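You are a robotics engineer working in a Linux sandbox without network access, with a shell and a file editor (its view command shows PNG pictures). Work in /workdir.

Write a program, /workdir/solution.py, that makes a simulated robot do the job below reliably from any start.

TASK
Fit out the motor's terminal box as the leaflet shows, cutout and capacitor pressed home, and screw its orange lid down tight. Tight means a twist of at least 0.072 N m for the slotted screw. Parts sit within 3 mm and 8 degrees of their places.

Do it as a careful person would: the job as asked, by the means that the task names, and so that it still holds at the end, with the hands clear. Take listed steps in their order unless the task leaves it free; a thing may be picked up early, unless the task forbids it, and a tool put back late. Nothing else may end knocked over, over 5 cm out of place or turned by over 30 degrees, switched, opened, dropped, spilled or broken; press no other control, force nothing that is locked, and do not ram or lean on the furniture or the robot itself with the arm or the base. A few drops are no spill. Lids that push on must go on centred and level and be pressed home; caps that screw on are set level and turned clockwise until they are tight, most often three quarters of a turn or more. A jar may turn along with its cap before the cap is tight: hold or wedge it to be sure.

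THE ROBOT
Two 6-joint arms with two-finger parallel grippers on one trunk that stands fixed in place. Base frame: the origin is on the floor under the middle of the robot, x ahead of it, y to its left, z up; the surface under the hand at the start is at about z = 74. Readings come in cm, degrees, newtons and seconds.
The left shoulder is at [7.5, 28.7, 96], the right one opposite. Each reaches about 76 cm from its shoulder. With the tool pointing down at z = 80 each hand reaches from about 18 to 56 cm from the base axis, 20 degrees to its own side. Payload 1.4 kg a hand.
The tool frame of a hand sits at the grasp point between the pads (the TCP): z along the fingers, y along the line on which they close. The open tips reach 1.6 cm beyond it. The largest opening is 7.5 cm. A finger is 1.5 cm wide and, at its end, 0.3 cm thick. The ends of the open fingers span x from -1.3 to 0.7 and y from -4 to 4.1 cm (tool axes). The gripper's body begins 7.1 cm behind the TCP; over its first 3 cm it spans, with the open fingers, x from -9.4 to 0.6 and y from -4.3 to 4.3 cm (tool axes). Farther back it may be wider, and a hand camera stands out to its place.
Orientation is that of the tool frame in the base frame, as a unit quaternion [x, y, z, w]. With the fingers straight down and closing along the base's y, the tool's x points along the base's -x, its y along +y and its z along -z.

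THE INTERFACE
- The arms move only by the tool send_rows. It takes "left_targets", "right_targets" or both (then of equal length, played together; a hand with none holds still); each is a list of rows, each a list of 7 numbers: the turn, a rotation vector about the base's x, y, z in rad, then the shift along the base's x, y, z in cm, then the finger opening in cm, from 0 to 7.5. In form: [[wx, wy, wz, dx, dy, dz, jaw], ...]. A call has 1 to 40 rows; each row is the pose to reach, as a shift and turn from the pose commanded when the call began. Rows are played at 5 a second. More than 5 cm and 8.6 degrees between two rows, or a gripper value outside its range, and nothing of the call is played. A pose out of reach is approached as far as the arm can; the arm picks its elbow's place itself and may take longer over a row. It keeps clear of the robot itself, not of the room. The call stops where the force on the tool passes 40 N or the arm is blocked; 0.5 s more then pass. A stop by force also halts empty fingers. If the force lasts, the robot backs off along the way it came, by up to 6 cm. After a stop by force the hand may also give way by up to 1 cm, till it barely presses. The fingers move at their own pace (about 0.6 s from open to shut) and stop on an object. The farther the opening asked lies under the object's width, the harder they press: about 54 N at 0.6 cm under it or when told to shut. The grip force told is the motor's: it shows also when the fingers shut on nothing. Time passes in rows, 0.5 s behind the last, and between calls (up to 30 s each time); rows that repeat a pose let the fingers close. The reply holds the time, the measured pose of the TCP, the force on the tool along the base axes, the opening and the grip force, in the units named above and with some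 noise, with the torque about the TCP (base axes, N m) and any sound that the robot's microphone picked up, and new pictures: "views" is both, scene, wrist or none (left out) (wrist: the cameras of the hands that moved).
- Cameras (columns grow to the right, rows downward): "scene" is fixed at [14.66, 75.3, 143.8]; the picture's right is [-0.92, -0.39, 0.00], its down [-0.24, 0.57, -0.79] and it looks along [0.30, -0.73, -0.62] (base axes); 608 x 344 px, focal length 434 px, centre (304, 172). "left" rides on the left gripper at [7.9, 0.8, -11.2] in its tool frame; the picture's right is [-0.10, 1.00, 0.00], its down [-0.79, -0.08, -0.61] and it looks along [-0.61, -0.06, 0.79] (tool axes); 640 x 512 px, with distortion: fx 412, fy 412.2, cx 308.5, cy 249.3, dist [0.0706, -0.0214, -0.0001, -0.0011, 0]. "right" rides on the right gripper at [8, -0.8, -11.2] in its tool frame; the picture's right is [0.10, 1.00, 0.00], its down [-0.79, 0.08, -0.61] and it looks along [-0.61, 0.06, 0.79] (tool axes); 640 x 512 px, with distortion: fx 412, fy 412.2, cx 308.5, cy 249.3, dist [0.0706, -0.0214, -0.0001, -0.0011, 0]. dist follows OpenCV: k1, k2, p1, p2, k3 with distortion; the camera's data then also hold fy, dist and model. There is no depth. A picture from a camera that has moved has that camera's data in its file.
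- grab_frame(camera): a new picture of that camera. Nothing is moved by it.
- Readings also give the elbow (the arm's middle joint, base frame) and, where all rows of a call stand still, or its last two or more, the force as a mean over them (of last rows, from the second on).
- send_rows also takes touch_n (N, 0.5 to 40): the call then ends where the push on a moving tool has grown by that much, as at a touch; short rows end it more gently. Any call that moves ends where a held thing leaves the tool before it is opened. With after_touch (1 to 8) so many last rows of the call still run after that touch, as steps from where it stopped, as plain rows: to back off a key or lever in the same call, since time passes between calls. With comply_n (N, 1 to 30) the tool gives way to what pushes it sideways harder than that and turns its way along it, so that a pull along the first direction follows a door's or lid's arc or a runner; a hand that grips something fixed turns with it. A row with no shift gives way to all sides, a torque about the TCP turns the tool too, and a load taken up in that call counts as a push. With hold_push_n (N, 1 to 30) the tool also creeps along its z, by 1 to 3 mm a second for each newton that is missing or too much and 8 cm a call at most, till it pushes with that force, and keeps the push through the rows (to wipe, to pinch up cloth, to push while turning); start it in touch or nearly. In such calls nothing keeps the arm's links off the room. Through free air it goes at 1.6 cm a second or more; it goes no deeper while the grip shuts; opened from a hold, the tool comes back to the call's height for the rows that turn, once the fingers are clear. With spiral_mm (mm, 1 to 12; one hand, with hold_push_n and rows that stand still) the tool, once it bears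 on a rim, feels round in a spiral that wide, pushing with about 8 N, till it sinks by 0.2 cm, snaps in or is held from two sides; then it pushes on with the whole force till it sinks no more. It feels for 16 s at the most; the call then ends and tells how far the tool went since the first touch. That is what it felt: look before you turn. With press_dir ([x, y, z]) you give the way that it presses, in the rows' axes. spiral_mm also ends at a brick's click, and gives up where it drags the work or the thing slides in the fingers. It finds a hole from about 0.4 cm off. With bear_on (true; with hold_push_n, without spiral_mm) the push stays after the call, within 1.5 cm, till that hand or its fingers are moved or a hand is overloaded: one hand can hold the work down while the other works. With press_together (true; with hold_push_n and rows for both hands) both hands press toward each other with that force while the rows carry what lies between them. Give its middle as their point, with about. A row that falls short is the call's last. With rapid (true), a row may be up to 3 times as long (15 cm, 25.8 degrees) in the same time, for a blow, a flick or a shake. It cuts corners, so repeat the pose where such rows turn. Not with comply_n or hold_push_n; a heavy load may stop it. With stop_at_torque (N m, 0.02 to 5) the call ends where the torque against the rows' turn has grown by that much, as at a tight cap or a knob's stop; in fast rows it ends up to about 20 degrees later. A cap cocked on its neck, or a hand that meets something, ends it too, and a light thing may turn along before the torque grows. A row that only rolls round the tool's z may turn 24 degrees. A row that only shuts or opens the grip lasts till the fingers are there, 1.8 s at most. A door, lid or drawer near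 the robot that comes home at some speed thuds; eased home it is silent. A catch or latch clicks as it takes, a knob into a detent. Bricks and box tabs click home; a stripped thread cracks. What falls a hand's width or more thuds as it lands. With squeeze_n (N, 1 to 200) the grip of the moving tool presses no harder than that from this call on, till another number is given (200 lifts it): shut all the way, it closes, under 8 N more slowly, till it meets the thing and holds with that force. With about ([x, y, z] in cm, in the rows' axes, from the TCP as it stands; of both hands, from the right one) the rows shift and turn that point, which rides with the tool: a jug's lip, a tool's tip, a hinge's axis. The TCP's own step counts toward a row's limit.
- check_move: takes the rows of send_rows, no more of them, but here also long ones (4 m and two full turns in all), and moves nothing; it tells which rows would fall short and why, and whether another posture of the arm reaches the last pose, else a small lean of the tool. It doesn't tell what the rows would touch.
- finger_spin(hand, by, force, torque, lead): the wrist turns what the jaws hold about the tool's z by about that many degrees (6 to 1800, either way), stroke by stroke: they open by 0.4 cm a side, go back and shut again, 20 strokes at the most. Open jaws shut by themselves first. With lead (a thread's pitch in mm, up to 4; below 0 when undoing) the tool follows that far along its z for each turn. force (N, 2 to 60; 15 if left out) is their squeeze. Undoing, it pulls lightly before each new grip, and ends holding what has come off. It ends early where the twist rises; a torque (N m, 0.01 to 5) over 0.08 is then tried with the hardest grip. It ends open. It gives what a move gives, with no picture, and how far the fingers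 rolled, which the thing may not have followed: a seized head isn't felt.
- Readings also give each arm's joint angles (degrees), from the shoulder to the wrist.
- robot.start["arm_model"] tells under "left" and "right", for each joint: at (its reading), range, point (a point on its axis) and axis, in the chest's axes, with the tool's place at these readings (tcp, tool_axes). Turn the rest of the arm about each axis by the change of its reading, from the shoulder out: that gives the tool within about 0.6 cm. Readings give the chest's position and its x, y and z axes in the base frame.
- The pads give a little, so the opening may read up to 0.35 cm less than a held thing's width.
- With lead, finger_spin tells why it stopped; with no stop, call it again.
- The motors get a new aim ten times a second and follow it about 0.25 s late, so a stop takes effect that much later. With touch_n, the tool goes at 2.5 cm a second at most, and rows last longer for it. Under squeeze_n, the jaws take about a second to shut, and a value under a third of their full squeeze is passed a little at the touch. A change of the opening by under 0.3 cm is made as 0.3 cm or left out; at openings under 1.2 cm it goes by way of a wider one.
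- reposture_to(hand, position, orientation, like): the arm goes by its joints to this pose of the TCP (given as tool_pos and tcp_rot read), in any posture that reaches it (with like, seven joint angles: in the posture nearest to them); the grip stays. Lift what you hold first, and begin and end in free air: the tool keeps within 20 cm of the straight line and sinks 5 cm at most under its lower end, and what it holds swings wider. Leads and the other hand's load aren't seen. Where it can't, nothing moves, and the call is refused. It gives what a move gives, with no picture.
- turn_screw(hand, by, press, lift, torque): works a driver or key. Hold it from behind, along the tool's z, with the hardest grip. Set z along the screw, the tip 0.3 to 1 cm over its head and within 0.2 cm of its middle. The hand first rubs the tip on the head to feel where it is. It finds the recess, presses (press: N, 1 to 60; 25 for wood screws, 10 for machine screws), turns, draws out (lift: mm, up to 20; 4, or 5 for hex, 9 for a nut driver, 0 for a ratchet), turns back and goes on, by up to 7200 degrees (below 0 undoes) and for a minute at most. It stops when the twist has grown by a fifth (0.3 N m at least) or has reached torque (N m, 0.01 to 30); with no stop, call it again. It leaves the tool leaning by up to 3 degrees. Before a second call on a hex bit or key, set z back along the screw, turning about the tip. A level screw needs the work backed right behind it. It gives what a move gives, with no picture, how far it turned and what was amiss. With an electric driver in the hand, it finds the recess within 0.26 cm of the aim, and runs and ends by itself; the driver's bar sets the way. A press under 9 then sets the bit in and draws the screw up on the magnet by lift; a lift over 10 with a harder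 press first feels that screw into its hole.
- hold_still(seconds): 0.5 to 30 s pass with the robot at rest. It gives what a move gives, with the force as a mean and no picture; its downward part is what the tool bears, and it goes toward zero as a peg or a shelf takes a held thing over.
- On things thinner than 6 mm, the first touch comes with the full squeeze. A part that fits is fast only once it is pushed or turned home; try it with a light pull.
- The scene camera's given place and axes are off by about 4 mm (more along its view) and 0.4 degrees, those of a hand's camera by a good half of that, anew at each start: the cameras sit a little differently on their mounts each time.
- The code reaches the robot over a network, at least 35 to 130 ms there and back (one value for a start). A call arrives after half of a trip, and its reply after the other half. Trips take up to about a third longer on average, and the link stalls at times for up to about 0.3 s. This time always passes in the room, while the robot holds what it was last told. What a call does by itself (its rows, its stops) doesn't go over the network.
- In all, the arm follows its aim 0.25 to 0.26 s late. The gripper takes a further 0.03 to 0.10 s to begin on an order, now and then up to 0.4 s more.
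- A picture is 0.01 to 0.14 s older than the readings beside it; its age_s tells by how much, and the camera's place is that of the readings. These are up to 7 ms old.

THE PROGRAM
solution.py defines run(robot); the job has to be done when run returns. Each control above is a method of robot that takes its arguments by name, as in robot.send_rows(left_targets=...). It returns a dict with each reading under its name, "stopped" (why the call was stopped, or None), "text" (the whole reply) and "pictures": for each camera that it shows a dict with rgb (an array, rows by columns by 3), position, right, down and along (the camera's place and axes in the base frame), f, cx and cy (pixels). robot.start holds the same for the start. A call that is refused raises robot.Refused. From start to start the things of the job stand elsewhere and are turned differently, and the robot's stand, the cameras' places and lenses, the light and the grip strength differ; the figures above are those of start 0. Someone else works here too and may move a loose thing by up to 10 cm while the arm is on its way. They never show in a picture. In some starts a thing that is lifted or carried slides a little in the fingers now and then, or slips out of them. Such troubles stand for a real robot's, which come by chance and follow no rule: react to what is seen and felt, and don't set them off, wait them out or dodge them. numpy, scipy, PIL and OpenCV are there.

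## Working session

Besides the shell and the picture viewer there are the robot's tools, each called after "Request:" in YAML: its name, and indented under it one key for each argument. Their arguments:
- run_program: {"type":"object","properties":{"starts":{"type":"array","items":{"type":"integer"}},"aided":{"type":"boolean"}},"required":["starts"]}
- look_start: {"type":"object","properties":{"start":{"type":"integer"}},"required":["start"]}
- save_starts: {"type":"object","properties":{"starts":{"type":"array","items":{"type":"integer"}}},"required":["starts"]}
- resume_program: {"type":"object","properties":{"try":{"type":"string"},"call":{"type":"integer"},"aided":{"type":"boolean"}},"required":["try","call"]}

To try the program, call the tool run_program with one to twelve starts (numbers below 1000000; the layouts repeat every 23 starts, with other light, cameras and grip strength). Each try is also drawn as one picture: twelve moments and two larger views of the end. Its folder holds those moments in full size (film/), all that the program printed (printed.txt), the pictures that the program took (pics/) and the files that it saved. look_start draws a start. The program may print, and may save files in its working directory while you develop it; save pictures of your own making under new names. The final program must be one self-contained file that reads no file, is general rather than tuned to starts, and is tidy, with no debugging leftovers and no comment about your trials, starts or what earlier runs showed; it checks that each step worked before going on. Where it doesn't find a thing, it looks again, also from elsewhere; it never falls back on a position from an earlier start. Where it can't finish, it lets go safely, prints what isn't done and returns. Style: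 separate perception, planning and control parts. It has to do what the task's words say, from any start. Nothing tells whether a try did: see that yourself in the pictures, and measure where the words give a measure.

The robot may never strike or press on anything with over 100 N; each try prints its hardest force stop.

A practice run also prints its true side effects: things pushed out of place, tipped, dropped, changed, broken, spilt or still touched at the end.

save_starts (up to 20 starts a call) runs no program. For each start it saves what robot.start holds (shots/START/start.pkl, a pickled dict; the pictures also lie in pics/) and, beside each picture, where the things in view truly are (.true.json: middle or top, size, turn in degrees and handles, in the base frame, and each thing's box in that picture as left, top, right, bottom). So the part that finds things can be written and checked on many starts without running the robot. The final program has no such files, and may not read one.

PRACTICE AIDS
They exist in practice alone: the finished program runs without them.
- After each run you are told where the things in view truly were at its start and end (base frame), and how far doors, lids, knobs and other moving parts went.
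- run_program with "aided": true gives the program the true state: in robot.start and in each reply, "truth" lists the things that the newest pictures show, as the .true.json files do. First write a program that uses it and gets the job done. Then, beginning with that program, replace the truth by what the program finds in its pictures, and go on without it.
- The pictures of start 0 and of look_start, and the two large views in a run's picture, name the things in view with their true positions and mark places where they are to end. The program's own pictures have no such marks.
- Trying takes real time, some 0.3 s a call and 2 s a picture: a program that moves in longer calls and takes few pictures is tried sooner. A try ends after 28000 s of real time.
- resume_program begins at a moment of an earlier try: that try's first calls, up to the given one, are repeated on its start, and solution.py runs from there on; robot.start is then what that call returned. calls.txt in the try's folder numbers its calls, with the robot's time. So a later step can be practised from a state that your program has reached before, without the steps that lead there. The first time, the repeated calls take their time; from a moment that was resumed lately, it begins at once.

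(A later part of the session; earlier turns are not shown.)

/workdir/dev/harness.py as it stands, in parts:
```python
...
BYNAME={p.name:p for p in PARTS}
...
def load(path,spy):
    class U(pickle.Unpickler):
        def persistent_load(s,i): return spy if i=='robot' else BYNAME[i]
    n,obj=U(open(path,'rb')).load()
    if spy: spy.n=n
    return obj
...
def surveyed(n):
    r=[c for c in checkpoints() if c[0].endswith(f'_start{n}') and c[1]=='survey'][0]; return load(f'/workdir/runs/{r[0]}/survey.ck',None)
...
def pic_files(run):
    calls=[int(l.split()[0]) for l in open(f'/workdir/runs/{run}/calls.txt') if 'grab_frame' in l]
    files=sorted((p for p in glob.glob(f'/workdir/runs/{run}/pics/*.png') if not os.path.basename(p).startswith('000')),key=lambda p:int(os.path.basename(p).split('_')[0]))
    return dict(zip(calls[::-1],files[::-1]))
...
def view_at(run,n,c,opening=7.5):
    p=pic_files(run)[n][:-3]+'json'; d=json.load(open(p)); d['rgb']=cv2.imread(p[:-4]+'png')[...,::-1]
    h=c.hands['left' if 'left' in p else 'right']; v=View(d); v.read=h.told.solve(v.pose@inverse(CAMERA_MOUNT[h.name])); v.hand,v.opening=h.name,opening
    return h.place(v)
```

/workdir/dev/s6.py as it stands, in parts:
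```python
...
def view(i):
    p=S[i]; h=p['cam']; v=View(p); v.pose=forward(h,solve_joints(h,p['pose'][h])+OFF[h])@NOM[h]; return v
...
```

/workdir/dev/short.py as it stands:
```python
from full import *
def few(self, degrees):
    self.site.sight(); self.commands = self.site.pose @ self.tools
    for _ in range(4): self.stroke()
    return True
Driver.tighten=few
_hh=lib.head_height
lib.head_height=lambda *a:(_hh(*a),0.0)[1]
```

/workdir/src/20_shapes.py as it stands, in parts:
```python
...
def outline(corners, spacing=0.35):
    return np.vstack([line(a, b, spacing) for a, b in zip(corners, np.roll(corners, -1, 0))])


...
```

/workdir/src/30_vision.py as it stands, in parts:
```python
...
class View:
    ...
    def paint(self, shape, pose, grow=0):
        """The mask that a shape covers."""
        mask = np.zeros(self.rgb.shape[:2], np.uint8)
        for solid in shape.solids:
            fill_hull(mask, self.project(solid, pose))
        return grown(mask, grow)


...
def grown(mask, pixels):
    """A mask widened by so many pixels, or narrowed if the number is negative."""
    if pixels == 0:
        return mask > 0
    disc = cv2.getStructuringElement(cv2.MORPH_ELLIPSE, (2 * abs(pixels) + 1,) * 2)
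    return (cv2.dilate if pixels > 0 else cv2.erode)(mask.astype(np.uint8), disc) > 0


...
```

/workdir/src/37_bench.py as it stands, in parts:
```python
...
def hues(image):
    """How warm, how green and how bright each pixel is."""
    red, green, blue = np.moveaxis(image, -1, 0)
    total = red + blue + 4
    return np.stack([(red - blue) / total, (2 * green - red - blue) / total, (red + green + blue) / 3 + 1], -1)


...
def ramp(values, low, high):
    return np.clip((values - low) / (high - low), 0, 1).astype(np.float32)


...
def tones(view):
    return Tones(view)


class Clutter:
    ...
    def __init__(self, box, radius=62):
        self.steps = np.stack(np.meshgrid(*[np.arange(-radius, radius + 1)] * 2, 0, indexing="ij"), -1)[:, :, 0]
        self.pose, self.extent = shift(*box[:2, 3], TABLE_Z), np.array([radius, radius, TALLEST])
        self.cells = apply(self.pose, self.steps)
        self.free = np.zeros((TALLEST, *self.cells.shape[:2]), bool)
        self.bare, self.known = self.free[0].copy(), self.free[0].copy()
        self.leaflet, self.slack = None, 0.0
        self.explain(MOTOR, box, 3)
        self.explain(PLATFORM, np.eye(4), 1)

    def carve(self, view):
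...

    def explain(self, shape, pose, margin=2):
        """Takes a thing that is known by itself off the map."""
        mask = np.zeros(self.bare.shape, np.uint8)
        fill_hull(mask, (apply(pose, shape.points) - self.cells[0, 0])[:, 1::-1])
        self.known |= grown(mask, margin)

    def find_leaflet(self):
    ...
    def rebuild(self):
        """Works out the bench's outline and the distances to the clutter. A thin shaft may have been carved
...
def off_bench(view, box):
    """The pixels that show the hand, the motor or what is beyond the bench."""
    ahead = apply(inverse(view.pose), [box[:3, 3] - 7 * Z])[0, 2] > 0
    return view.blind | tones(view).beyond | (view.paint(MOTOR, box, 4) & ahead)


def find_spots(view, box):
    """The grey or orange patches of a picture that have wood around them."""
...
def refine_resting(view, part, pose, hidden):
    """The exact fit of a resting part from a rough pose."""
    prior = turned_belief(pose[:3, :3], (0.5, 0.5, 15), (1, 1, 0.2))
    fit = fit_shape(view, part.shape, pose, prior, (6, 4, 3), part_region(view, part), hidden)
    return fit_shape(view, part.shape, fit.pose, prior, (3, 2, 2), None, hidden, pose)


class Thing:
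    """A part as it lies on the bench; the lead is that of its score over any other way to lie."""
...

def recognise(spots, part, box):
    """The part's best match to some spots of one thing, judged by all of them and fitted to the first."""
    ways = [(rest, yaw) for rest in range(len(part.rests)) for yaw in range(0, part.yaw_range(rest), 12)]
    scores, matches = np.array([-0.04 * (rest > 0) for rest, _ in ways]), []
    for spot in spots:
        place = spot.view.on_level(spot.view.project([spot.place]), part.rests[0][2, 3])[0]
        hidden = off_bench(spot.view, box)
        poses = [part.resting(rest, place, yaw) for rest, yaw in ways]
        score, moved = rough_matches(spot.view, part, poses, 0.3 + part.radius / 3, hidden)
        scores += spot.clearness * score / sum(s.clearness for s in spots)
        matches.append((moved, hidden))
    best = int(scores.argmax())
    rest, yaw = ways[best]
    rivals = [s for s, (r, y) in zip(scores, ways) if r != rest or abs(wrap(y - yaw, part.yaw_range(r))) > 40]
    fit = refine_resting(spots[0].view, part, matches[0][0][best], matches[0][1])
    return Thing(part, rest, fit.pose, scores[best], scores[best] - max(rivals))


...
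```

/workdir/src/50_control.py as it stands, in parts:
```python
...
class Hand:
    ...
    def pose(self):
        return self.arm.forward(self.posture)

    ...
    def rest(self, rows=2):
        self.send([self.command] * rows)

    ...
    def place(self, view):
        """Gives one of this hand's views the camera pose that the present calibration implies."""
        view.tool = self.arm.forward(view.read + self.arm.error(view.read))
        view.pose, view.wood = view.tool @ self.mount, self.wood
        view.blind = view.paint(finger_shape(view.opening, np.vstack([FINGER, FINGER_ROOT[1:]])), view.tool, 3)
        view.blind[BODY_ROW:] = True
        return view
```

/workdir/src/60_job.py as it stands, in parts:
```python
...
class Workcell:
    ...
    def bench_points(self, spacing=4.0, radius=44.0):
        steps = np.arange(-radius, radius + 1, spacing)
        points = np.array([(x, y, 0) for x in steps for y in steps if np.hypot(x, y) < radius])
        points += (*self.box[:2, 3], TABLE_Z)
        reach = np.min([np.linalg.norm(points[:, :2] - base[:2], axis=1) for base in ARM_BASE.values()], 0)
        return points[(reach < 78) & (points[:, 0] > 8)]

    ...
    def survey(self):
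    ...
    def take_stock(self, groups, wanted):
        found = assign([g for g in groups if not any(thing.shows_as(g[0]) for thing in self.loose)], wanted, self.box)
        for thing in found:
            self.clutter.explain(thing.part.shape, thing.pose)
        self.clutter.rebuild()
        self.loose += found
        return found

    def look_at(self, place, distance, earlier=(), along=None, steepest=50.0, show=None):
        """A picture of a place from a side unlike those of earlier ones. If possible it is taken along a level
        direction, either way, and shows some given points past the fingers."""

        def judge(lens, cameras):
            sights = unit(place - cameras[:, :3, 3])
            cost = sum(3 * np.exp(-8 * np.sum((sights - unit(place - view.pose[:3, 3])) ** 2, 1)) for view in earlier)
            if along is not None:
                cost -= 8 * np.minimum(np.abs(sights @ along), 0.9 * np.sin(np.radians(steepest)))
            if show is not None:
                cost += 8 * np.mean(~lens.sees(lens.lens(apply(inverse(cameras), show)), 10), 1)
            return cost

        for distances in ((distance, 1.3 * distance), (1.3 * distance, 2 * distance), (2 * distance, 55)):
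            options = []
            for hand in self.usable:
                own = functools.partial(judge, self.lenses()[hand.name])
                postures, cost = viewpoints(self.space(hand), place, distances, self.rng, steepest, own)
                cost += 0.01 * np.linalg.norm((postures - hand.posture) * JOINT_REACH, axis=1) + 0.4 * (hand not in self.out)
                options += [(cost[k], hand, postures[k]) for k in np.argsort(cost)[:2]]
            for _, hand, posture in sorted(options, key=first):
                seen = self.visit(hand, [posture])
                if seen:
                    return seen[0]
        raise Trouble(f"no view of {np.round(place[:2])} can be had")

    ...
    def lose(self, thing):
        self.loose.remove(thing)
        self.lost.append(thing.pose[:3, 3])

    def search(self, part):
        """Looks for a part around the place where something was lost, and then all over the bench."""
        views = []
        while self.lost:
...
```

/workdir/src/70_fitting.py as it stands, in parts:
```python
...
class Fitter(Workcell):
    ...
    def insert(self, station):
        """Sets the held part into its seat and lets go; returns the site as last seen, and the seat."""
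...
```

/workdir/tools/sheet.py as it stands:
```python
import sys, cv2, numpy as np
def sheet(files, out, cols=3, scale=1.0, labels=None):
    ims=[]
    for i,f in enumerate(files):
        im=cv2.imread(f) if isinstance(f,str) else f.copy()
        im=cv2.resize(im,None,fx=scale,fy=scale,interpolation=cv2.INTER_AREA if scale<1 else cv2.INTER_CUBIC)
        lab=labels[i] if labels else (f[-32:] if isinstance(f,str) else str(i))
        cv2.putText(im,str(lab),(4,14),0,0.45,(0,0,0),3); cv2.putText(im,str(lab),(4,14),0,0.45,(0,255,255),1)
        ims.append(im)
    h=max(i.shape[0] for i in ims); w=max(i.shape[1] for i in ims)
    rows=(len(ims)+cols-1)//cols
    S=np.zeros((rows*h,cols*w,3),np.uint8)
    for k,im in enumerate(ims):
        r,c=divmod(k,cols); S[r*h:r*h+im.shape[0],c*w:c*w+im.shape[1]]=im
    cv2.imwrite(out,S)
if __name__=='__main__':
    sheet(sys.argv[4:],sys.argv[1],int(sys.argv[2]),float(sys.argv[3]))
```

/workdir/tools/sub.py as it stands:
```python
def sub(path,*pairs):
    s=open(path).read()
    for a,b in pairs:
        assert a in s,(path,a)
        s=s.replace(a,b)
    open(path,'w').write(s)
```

```bash
cd /workdir; sed -i 's/(2 \* distance, 55))/(2 * distance, 2 * distance + 20))/' src/60_job.py; cut -c1-250 runs/063_start25/log.txt | grep -v "aim \|bear" | head -50
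```

```text
[0 t=0] ===== look over the bench
[59 t=120] stock [('screw', [27.0, 25.0]), ('screw', [41.0, 52.0]), ('screw', [19.0, 34.0]), ('screw', [48.0, 21.0]), ('block', [21.0, 63.0]), ('ommet', [11.0, 61.0]), ('utout', [53.0, 10.0]), ('lid', [52.0, 34.0])]
CHECKPOINT survey call 59 t=120.3
[59 t=120] ===== fit the terminal block
[62 t=139] PLAN terminal block [20.6  62.52] rest 0 score 0.69 left stop [40.49 13.99] lean -35 cost 6.5 ASKEW tilt -5 yaw 10 o 2.8 true ([21.0, 62.3, 74.7], 0, 24.0)
 again [-0.07 -0.03 -0.26  0.3 ]
picked terminal block left w1.6 lean -35/-35 cost 6.5 [0.13 0.01 1.34] [ 0.1 -0.   1.3] 1.54
[80 t=172] put down [41.01 13.8 ]
[83 t=179] PLAN terminal block [40.75 14.04] rest 0 score 1.00 left final lean 0 cost 5.1  true ([40.9, 13.9, 74.7], 0, -30.0)
 again [-0.3  -0.17 -0.04 -0.07]
picked terminal block left w3.8 lean 0/0 cost 5.1 [ 0.1 -0.   1.3] [-0.   -0.    1.22] 3.7
  grip change [-0. -0.  0.] [-0.1  -0.   -0.08] goal
[116 t=217] seated [0.32 0.28 0.3  0.04 0.06 0.01] [(-2.9, 2.3, -1.5, 0, 0.0)]
CHECKPOINT s1 call 116 t=217.4
[116 t=217] ===== fit the thermal cutout
[125 t=239] LOST thermal cutout [52.51  9.78] ([-6.1, 60.1, 74.9], 0, 122.0)
[127 t=242] stock [('utout', [57.0, 15.0])]
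[137 t=267] LOST thermal cutout [57.   15.08] ([-6.1, 60.1, 74.9], 0, 122.0)
[139 t=270] stock [('utout', [56.0, 13.0])]
[141 t=274] PLAN thermal cutout [55.93 13.32] rest 0 score 0.91 left final lean -15 cost 5.9  true ([-6.1, 60.1, 74.9], 0, 122.0)
 again None
[144 t=282] TROUBLE the thermal cutout is no longer where it was
Trying again: the thermal cutout is no longer where it was.
[156 t=306] PLAN thermal cutout [55.98 12.91] rest 0 score 0.91 left final lean -15 cost 5.9  true ([-6.1, 60.1, 74.9], 0, 122.0)
 again None
[158 t=310] TROUBLE the thermal cutout is no longer where it was
Trying again: the thermal cutout is no longer where it was.
[162 t=318] PLAN thermal cutout [55.75 13.86] rest 0 score 0.91 left final lean -15 cost 5.9  true ([-6.1, 60.1, 74.9], 0, 122.0)
 again None
[165 t=325] TROUBLE the thermal cutout is no longer where it was
Trying again: the thermal cutout is no longer where it was.
[178 t=355] PLAN thermal cutout [56.01 13.14] rest 0 score 0.91 left final lean -15 cost 6.0  true ([-6.1, 60.1, 74.9], 0, 122.0)
 again None
[181 t=366] TROUBLE the thermal cutout is no longer where it was
Trying again: the thermal cutout is no longer where it was.
[193 t=390] PLAN thermal cutout [55.59 13.54] rest 0 score 0.91 left final lean -15 cost 5.9  true ([-6.1, 60.1, 74.9], 0, 122.0)
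 again None
[195 t=395] TROUBLE the thermal cutout is no longer where it was
Trying again: the thermal cutout is no longer where it was.
[208 t=422] PLAN thermal cutout [56.1  13.02] rest 0 score 0.91 left final lean -15 cost 5.9  true ([-6.1, 60.1, 74.9], 0, 122.0)
 again None
[210 t=426] TROUBLE the thermal cutout is no longer where it was
Trying again: the thermal cutout is no longer where it was.
[222 t=453] PLAN thermal cutout [54.23 12.49] rest 0 score 0.91 left final lean -10 cost 5.4  true ([-6.1, 60.1, 74.9], 0, 122.0)
 again [-0.71 -0.14 -0.03  0.24]
[234 t=474] TROUBLE the fingers did not close on the thermal cutout as they should
Trying again: the fingers did not close on the thermal cutout as they should.
[240 t=484] LOST thermal cutout [54.15 12.37] ([-6.1, 60.1, 74.9], 0, 122.0)
[242 t=488] stock [('utout', [57.0, 14.0])]
[244 t=492] PLAN thermal cutout [57.26 14.02] rest 0 score 0.84 left final lean -15 cost 6.2  true ([-6.1, 60.1, 74.9], 0, 122.0)
```

View /workdir/runs/063_start25/film.png

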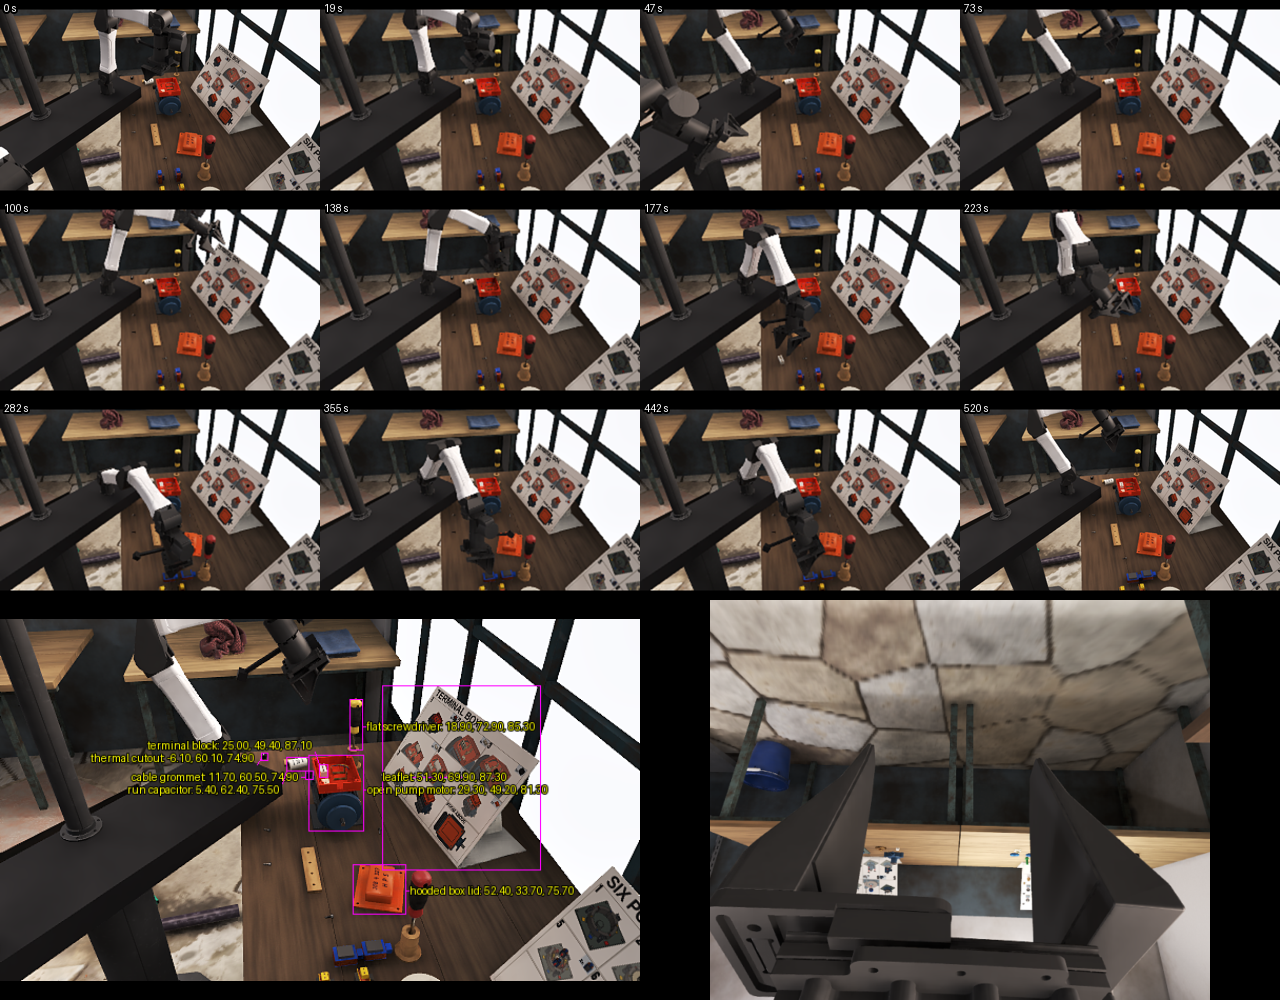

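```bash
cd /workdir; ls runs/063_start25/*_pre.jpg; python tools/sheet.py tmp/c.jpg 4 0.8 runs/063_start25/{144,158,225}_pre.jpg runs/063_start25/234_trouble.jpg 2>&1 | tail -1; cd dev; python - <<'EOF'
from tracer import *
c=surveyed(2); print([(t.part.name[-5:],t.pose[:2,3].round().tolist()) for t in c.loose])
import glob,json
# extent of all parts over all layouts, in the frame of the motor
for d in sorted(glob.glob('/workdir/shots/*'),key=lambda p:int(p.split('/')[-1]))[:3]: print(d,glob.glob(d+'/*')[:3])
EOF
```

```text
runs/063_start25/144_pre.jpg
runs/063_start25/158_pre.jpg
runs/063_start25/165_pre.jpg
runs/063_start25/181_pre.jpg
runs/063_start25/195_pre.jpg
runs/063_start25/210_pre.jpg
runs/063_start25/226_pre.jpg
runs/063_start25/247_pre.jpg
runs/063_start25/64_pre.jpg
runs/063_start25/85_pre.jpg

[('screw', [27.0, 25.0]), ('screw', [41.0, 52.0]), ('screw', [19.0, 35.0]), ('screw', [48.0, 21.0]), ('ommet', [12.0, 61.0]), ('block', [21.0, 63.0]), ('utout', [-6.0, 61.0]), ('lid', [52.0, 34.0]), ('citor', [5.0, 64.0])]
/workdir/shots/0 ['/workdir/shots/0/start.pkl', '/workdir/shots/0/pics']
/workdir/shots/1 ['/workdir/shots/1/start.pkl', '/workdir/shots/1/pics']
/workdir/shots/2 ['/workdir/shots/2/start.pkl', '/workdir/shots/2/pics']
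```

```bash
cd /workdir; python tools/sheet.py tmp/c.jpg 4 0.8 runs/063_start25/{144,158,226,247}_pre.jpg; cd dev; python - <<'EOF'
from tracer import *
# all parts relative to the box, per layout (truth seen in surveys)
for n in range(23):
    c=surveyed(n); B=c.box
    ps=[apply(inverse(B),[t.pose[:3,3]])[0][:2] for t in c.loose]
    ps=np.array(ps); print(n,len(ps),ps.min(0).round(),ps.max(0).round(),'min x',min(t.pose[0,3] for t in c.loose).round(),end=' | ')
    if n%2: print()
EOF
```

```text
0 9 [-21. -27.] [10. 24.] min x 30.0 | 1 9 [-21. -24.] [ 5. 22.] min x 30.0 | 
2 9 [-19. -35.] [10. 33.] min x -6.0 | 3 9 [-21. -32.] [15. 21.] min x 30.0 | 
4 9 [-20. -31.] [11. 32.] min x 31.0 | 5 9 [-21. -23.] [18. 18.] min x 26.0 | 
6 9 [-17. -34.] [15. 33.] min x 33.0 | 7 8 [-20. -35.] [13.  3.] min x 31.0 | 
8 9 [-19. -24.] [11. 24.] min x 32.0 | 9 9 [-21. -28.] [14. 25.] min x 30.0 | 
10 9 [-17. -37.] [ 8. 21.] min x 33.0 | 11 9 [-19. -23.] [13. 29.] min x 17.0 | 
12 9 [-18. -29.] [15. 21.] min x 32.0 | 13 9 [-20. -29.] [11. 31.] min x 30.0 | 
14 9 [-19. -33.] [18. 25.] min x 30.0 | 15 9 [-21. -31.] [-2. 32.] min x 30.0 | 
16 9 [-21. -27.] [14. 25.] min x 20.0 | 17 9 [-20. -33.] [16. 31.] min x 30.0 | 
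18 9 [-23. -25.] [12. 31.] min x 23.0 | 19 9 [-20. -33.] [10. 35.] min x 35.0 | 
20 9 [-17. -32.] [ 9. 28.] min x 33.0 | 21 9 [-15. -30.] [10. 21.] min x 35.0 | 
22 9 [-19. -21.] [14. 34.] min x 24.0 | 
```

View /workdir/tmp/c.jpg

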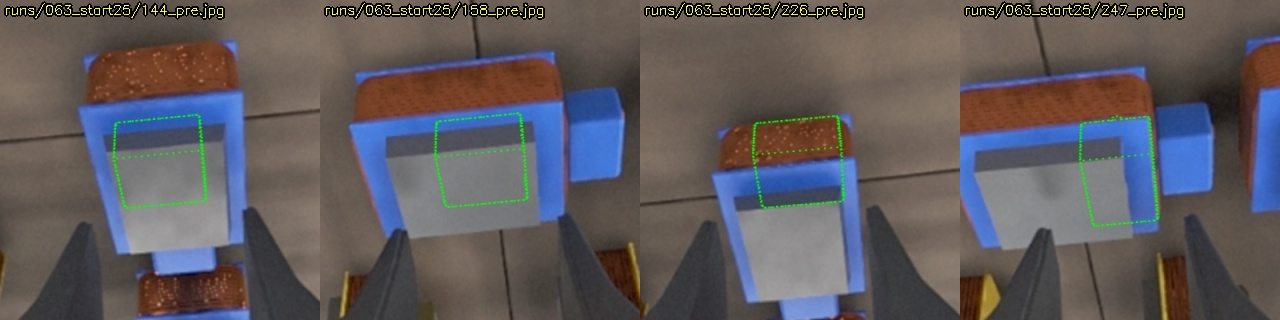

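```bash
cd /workdir/dev; cat > t7.py <<'EOF'
from tracer import *
import re
def features(v,th,box):
    hidden=off_bench(v,box); part=th.part
    f=refine_resting(v,part,th.pose,hidden); sc=v.focal[0]/np.linalg.norm(th.pose[:3,3]-v.pose[:3,3])
    ring=v.paint(part.shape,f.pose,int(0.7*sc))&~v.paint(part.shape,f.pose,int(0.3*sc))&~hidden
    warm,green,light=np.moveaxis(hues(v.image),-1,0); t=tones(v)
    soft=(np.abs(green-v.wood[1])<0.05)&(t.warm>0.6)&(t.warm<1.4)
    return f.share,t.wood[ring].mean(),soft[ring].mean()
res=collections.defaultdict(list)
for d in sorted(glob.glob('/workdir/runs/063_*')):
    run=d.split('/')[-1]; c=load(d+'/survey.ck',None); calls=sorted(pic_files(run))
    for m in re.finditer(r'\[(\d+) t=\d+\] PLAN ([a-z ]+) \[ *([-\d.]+) +([-\d.]+) *\] rest.*true (.*)',open(d+'/log.txt').read()):
        n=max(k for k in calls if k<=int(m[1])); part=BYNAME[m[2]]; p=np.array([float(m[3]),float(m[4])])
        v=view_at(run,n,c); sp=[s for s in find_spots(v,c.box) if np.linalg.norm(s.place[:2]-p)<2.5 and part.areas[0]<s.area<part.areas[1]]
        if not sp: continue
        th=recognise(sp[:1],part,c.box); tr=eval(m[5]); ok=bool(tr) and np.linalg.norm(np.array(tr[0][:2])-p)<2
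        res[part.name,ok or not tr].append((th.score,*features(v,th,c.box),int(run[9:]),n))
for k,r in sorted(res.items()):
    r=np.array(r); print(k,len(r),'median',np.median(r,0)[:4])
    for j in sorted(set(r[:,:4].argmin(0))) if k[1] else range(len(r)): print('    ',r[j])
EOF
python t7.py
```

```text
('capacitor', np.True_) 16 median [1.13 0.99 1.   1.  ]
     [  1.14   0.98   0.88   1.    23.   244.  ]
     [  1.05   0.99   0.92   0.92  32.   163.  ]
     [  1.     0.95   0.99   1.    36.   212.  ]
('grommet', np.True_) 10 median [1.07 0.9  1.   1.  ]
     [  1.06   0.84   1.     1.    23.   285.  ]
     [  1.01   0.9    0.9    1.    26.   338.  ]
     [  1.07   0.91   0.98   0.97  32.   209.  ]
('lid', np.True_) 51 median [0.8 1.  1.  1. ]
     [  0.61   0.98   0.95   0.98  23.   340.  ]
     [  0.89   0.99   0.8    1.    26.   389.  ]
     [  0.94   1.     0.99   0.98  32.   237.  ]
     [  0.75   0.98   1.     1.    42.   803.  ]
('screw', np.True_) 60 median [0.85 0.8  1.   1.  ]
     [  0.92   0.58   0.88   1.    26.   544.  ]
     [  0.55   0.86   1.     0.99  35.   635.  ]
     [  0.9    0.82   1.     0.98  36.   450.  ]
('terminal block', np.True_) 18 median [0.97 0.97 1.   1.  ]
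     [ 0.98  0.93  0.96  0.99 23.   89.  ]
     [ 0.89  0.9   1.    1.   25.   62.  ]
     [ 1.03  0.93  0.92  1.   26.   93.  ]
     [ 0.88  0.93  1.    1.   29.   67.  ]
('thermal cutout', False) 3 median [0.85 0.49 0.04 0.06]
     [  0.89   0.55   0.04   0.06  25.   141.  ]
     [  0.85   0.49   0.02   0.04  25.   162.  ]
     [  0.84   0.34   0.1    0.12  25.   244.  ]
('thermal cutout', np.True_) 26 median [0.99 0.89 1.   1.  ]
     [  0.74   0.39   0.9    0.94  26.   133.  ]
     [  0.7    0.29   0.95   0.97  26.   140.  ]
```

```bash
cd /workdir; python - <<'EOF'
import sys; sys.path.insert(0,'tools')
from sub import sub
sub('src/37_bench.py',("""    fit = refine_resting(spots[0].view, part, matches[0][0][best], matches[0][1])
    return Thing(part, rest, fit.pose, scores[best], scores[best] - max(rivals))
""","""    pose = refine_resting(spots[0].view, part, matches[0][0][best], matches[0][1]).pose
    alone = ramp(wood_around(spots[0].view, part, pose, matches[0][1]), 0.1, 0.5)
    return Thing(part, rest, pose, alone * scores[best], scores[best] - max(rivals))
"""),('''def recognise(spots''','''def wood_around(view, part, pose, hidden):
    """The share of bare wood in a ring around a part's outline."""
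    scale = view.focal[0] / np.linalg.norm(pose[:3, 3] - view.pose[:3, 3])
    ring = view.paint(part.shape, pose, int(0.8 * scale)) & ~view.paint(part.shape, pose, int(0.35 * scale)) & ~hidden
    return tones(view).wood[ring].sum() / (ring.sum() + 1.0)


def recognise(spots'''),
("""        self.bare, self.known = self.free[0].copy(), self.free[0].copy()
        self.leaflet, self.slack = None, 0.0
        self.explain(MOTOR, box, 3)
        self.explain(PLATFORM, np.eye(4), 1)
""","""        self.bare, self.leaflet, self.slack = self.free[0].copy(), None, 0.0
        self.explained = {MOTOR: self.footprint(MOTOR, box, 3), PLATFORM: self.footprint(PLATFORM, np.eye(4), 1)}

    @property
    def known(self):
        \"\"\"The places of the things that are known by themselves, and therefore left off the map.\"\"\"
        return np.any(list(self.explained.values()), 0)
"""),
('''    def explain(self, shape, pose, margin=2):
        """Takes a thing that is known by itself off the map."""
''','''    def footprint(self, shape, pose, margin=2):
'''),("        self.known |= grown(mask, margin)\n","        return grown(mask, margin)\n"))
sub('src/60_job.py',("            self.clutter.explain(thing.part.shape, thing.pose)\n","            self.clutter.explained[thing] = self.clutter.footprint(thing.part.shape, thing.pose)\n"),
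("""        self.lost.append(thing.pose[:3, 3])

""","""        self.lost.append(thing.pose[:3, 3])
        self.clutter.explained.pop(thing, None)
        self.clutter.rebuild()

"""),("(points[:, 0] > 8)]","(points[:, 0] > -15)]"))
EOF
grep -n "explain\|\.known" src/*.py dev/full.py dev/harness.py dev/plantest.py; for s in 26 27; do echo == $s; cut -c1-200 runs/063_start$s/log.txt | grep -v " aim \|bear\| hold " | sed -n '/fit the term/,/fit the capa/p'; done
```

```text
src/37_bench.py:80:        self.explained = {MOTOR: self.footprint(MOTOR, box, 3), PLATFORM: self.footprint(PLATFORM, np.eye(4), 1)}
src/37_bench.py:85:        return np.any(list(self.explained.values()), 0)
src/37_bench.py:105:        empty = (grown(grown(self.bare, 1), -1) | self.known | ~self.top).astype(np.float32)
src/37_bench.py:121:        height = np.where(grown(self.top, -1) & ~self.known, np.where(low > 5, high, low), 0)
src/37_bench.py:142:        return grown(grown(grown(self.bare, 1), -1) | (self.known & self.top), -radius)[self.cell(places)]
src/60_job.py:160:            self.clutter.explained[thing] = self.clutter.footprint(thing.part.shape, thing.pose)
src/60_job.py:214:        self.clutter.explained.pop(thing, None)
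== 26
[67 t=147] ===== fit the terminal block
[70 t=172] PLAN terminal block [40.32 15.92] rest 0 score 0.88 left stop [32.44 -8.05] lean -40 cost 15.1  true ([40.5, 16.2, 74.7], 0, -112.0)
 again [ 0.13 -0.21 -0.16  0.14]
picked terminal block left w3.8 lean -40/-40 cost 15.1 [ 0.1 -0.   1.3] [ 0.18 -0.    1.32] 3.7
[87 t=198] put down [33.01 -8.49]
[93 t=212] PLAN terminal block [33.14 -8.26] rest 0 score 1.00 left final lean -5 cost 5.2  true ([32.9, -8.1, 74.7], 0, -150.0)
 again [ 0.03 -0.03  0.37  0.15]
picked terminal block left w3.8 lean -5/-5 cost 5.2 [ 0.1 -0.   1.3] [ 0.24 -0.    1.48] 3.7
  grip change [-0. -1. -0.] [ 0.14 -0.    0.18] goal
[125 t=250] seated [-0.13 -0.78  0.01  0.03 -0.05  0.01] [(-3.0, 2.3, -1.5, 0, 0.0)]
CHECKPOINT s1 call 125 t=249.6
[125 t=250] ===== fit the thermal cutout
[129 t=259] LOST thermal cutout [30.51 29.65] ([34.6, 34.9, 74.8], 37, -141.0)
[131 t=262] stock [('utout', [34.0, 35.0])]
[133 t=265] PLAN thermal cutout [34.41 35.24] rest 0 score 0.71 left final lean -5 cost 5.2  true ([34.6, 34.9, 74.8], 37, -141.0)
 again None
[136 t=272] TROUBLE the thermal cutout is no longer where it was
Trying again: the thermal cutout is no longer where it was.
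[140 t=278] PLAN thermal cutout [34.09 34.94] rest 0 score 0.71 left final lean -5 cost 5.2  true ([34.6, 34.9, 74.8], 37, -141.0)
 again None
[143 t=286] TROUBLE the thermal cutout is no longer where it was
Trying again: the thermal cutout is no longer where it was.
[154 t=307] PLAN thermal cutout [34.53 34.99] rest 3 score 0.71 left stop [34.44  5.95] lean 0 cost 33.4  true ([34.6, 34.9, 74.8], 37, -141.0)
 again [ 0.6   0.31 -0.16 -0.47]
picked thermal cutout left w2.0 lean 0/0 cost 33.4 [ 0.   -0.    1.25] [ 0.14 -0.03  1.39] 1.9
  [164 t=353.6] the left forearm leant on something, up to 14 N | stopped in row 5 (left hand): the arm was blocked; the commanded pose is now the measured one
[165 t=354] TROUBLE stopped in row 5 (left hand): the arm was blocked; the commanded pose is now the measured one
Trying again: stopped in row 5 (left hand): the arm was blocked; the commanded pose is now the measured one.
[175 t=372] put down [30.62 39.72]
[177 t=374] PLAN thermal cutout [29.22 38.74] rest 1 score 1.00 left stop [30.44 39.95] lean 5 cost 21.1  true ([29.7, 39.0, 74.8], 90, -60.0)
 again [ 0.   -0.02 -0.08 -0.07]
picked thermal cutout left w2.0 lean 5/5 cost 21.1 [ 0.   -0.    1.29] [0.12 0.   1.33] 1.91
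[193 t=415] put down [30.56 40.06]
[195 t=417] PLAN thermal cutout [30.59 39.85] rest 1 score 1.00 left stop [30.44 51.95] lean 40 cost 16.2  true ([30.8, 39.7, 74.8], 90, 179.0)
 again [-0.    0.21  0.03  0.08]
picked thermal cutout left w2.0 lean 40/-50 cost 16.2 [ 0.18 -0.    1.36] [-0.25 -0.03  1.7 ] 1.9
[214 t=463] put down [30.58 51.97]
[217 t=470] PLAN thermal cutout [30.38 52.22] rest 0 score 1.00 left final lean -5 cost 5.2  true ([30.9, 51.9, 74.9], 0, 60.0)
 again [-0.86 -0.26 -0.04 -0.03]
picked thermal cutout left w1.6 lean -5/-5 cost 5.2 [ 0.01 -0.    1.15] [ 0.03 -0.01  1.12] 1.51
  grip change [-0. -0.  0.] [ 0.02 -0.01 -0.03] goal
[247 t=507] seated [ 0.6  -2.78  0.18 -0.02 -0.04  0.09] [(-3.0, -2.7, -1.0, 0, -1.0)]
  [260 t=522.6] heard: snap
[262 t=526] pressed True
CHECKPOINT s2 call 262 t=525.8
[262 t=526] ===== fit the capacitor
== 27
[62 t=127] ===== fit the terminal block
[65 t=149] PLAN terminal block [35.81  5.88] rest 0 score 0.91 left final lean -10 cost 6.8  true ([35.9, 6.2, 74.7], 0, 180.0)
 again [-0.14 -0.1  -0.09 -0.09]
picked terminal block left w3.8 lean -10/-10 cost 6.8 [ 0.1 -0.   1.3] [0.1  0.01 1.45] 3.68
  grip change [ 0. -1.  0.] [-0.    0.01  0.15] goal
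[91 t=183] seated [-0.21 -0.37 -0.07 -0.06 -0.04 -0.02] [(-3.0, 2.2, -1.5, 0, 0.0)]
CHECKPOINT s1 call 91 t=182.8
[91 t=183] ===== fit the thermal cutout
  [92 t=186.4] stopped in row 13 (left hand): the force on the tool passed its limit at 40 N (the readings are from after the stop); the commanded pose is now the measured one
[93 t=187] TROUBLE stopped in row 13 (left hand): the force on the tool passed its limit at 40 N (the readings are from after the stop); the commanded pose is now the measured one
[96 t=195] PLAN thermal cutout [61.48 32.03] rest 0 score 0.91 left final lean -35 cost 12.1  true ([61.4, 31.4, 74.9], 0, 158.0)
 again [ 0.   -0.48  0.28 -0.07]
picked thermal cutout left w1.6 lean -35/-35 cost 12.1 [ 0.16 -0.    1.38] [0.17 0.01 1.57] 1.48
  grip change [-0.  0.  0.] [0.02 0.01 0.19] goal
[148 t=264] seated [ 0.18 -0.93  0.16  0.    0.06  0.21] [(-3.0, -2.7, -1.0, 0, -180.0)]
  [162 t=286.6] heard: snap
[164 t=290] pressed True
CHECKPOINT s2 call 164 t=289.6
[164 t=290] ===== fit the capacitor
```

```bash
cd /workdir; ls; wc -l src/*.py; cat solution.py; ls dev tools; ls runs | tail -20
```

```text
dev
pics
runs
shots
solution.py
src
start0
tmp
tools
   192 src/10_geometry.py
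   192 src/20_shapes.py
    93 src/25_parts.py
   228 src/30_vision.py
   119 src/35_finding.py
   364 src/37_bench.py
   552 src/40_planning.py
   162 src/50_control.py
   240 src/60_job.py
   393 src/70_fitting.py
   179 src/80_steps.py
  2714 total
import sys; sys.path.insert(0,'/workdir/dev')
from short import run
dev:
__pycache__
akin.py
bias.py
boxba.py
boxobs.py
caldbg.py
edge.py
errfit.py
errfit2.py
ex.py
exp1.py
exp10.py
exp11.py
exp12.py
exp13.py
exp14.py
exp15.py
exp16.py
exp17.py
exp18.py
exp19.py
exp2.py
exp20.py
exp21.py
exp22.py
exp23.py
exp24.py
exp25.py
exp26.py
exp27.py
exp3.py
exp4.py
exp5.py
exp6.py
exp7.py
exp8.py
exp9.py
findtest.py
fingerfit.py
fitbox.py
fric.py
full.py
hard.py
hard2.py
harness.py
kin.py
leaf.py
leaf2.py
lib.py
lidba.py
measure.py
mounts.py
partba.py
plantest.py
plat.py
refresh.py
run1.py
s6.py
sag.py
sag2.py
sag3.py
short.py
showmap.py
sv.py
t1.py
t2.py
t3.py
t4.py
t5.py
t6.py
t7.py
tracer.py
vis0.py
why.py
why2.py

tools:
__pycache__
plot.py
sheet.py
snaps.py
sub.py
058_start9
059_start9
060_start1
060_start10
060_start13
060_start16
061_start10
062_start1
063_start23
063_start25
063_start26
063_start27
063_start28
063_start29
063_start32
063_start33
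063_start35
063_start36
063_start39
063_start42
```

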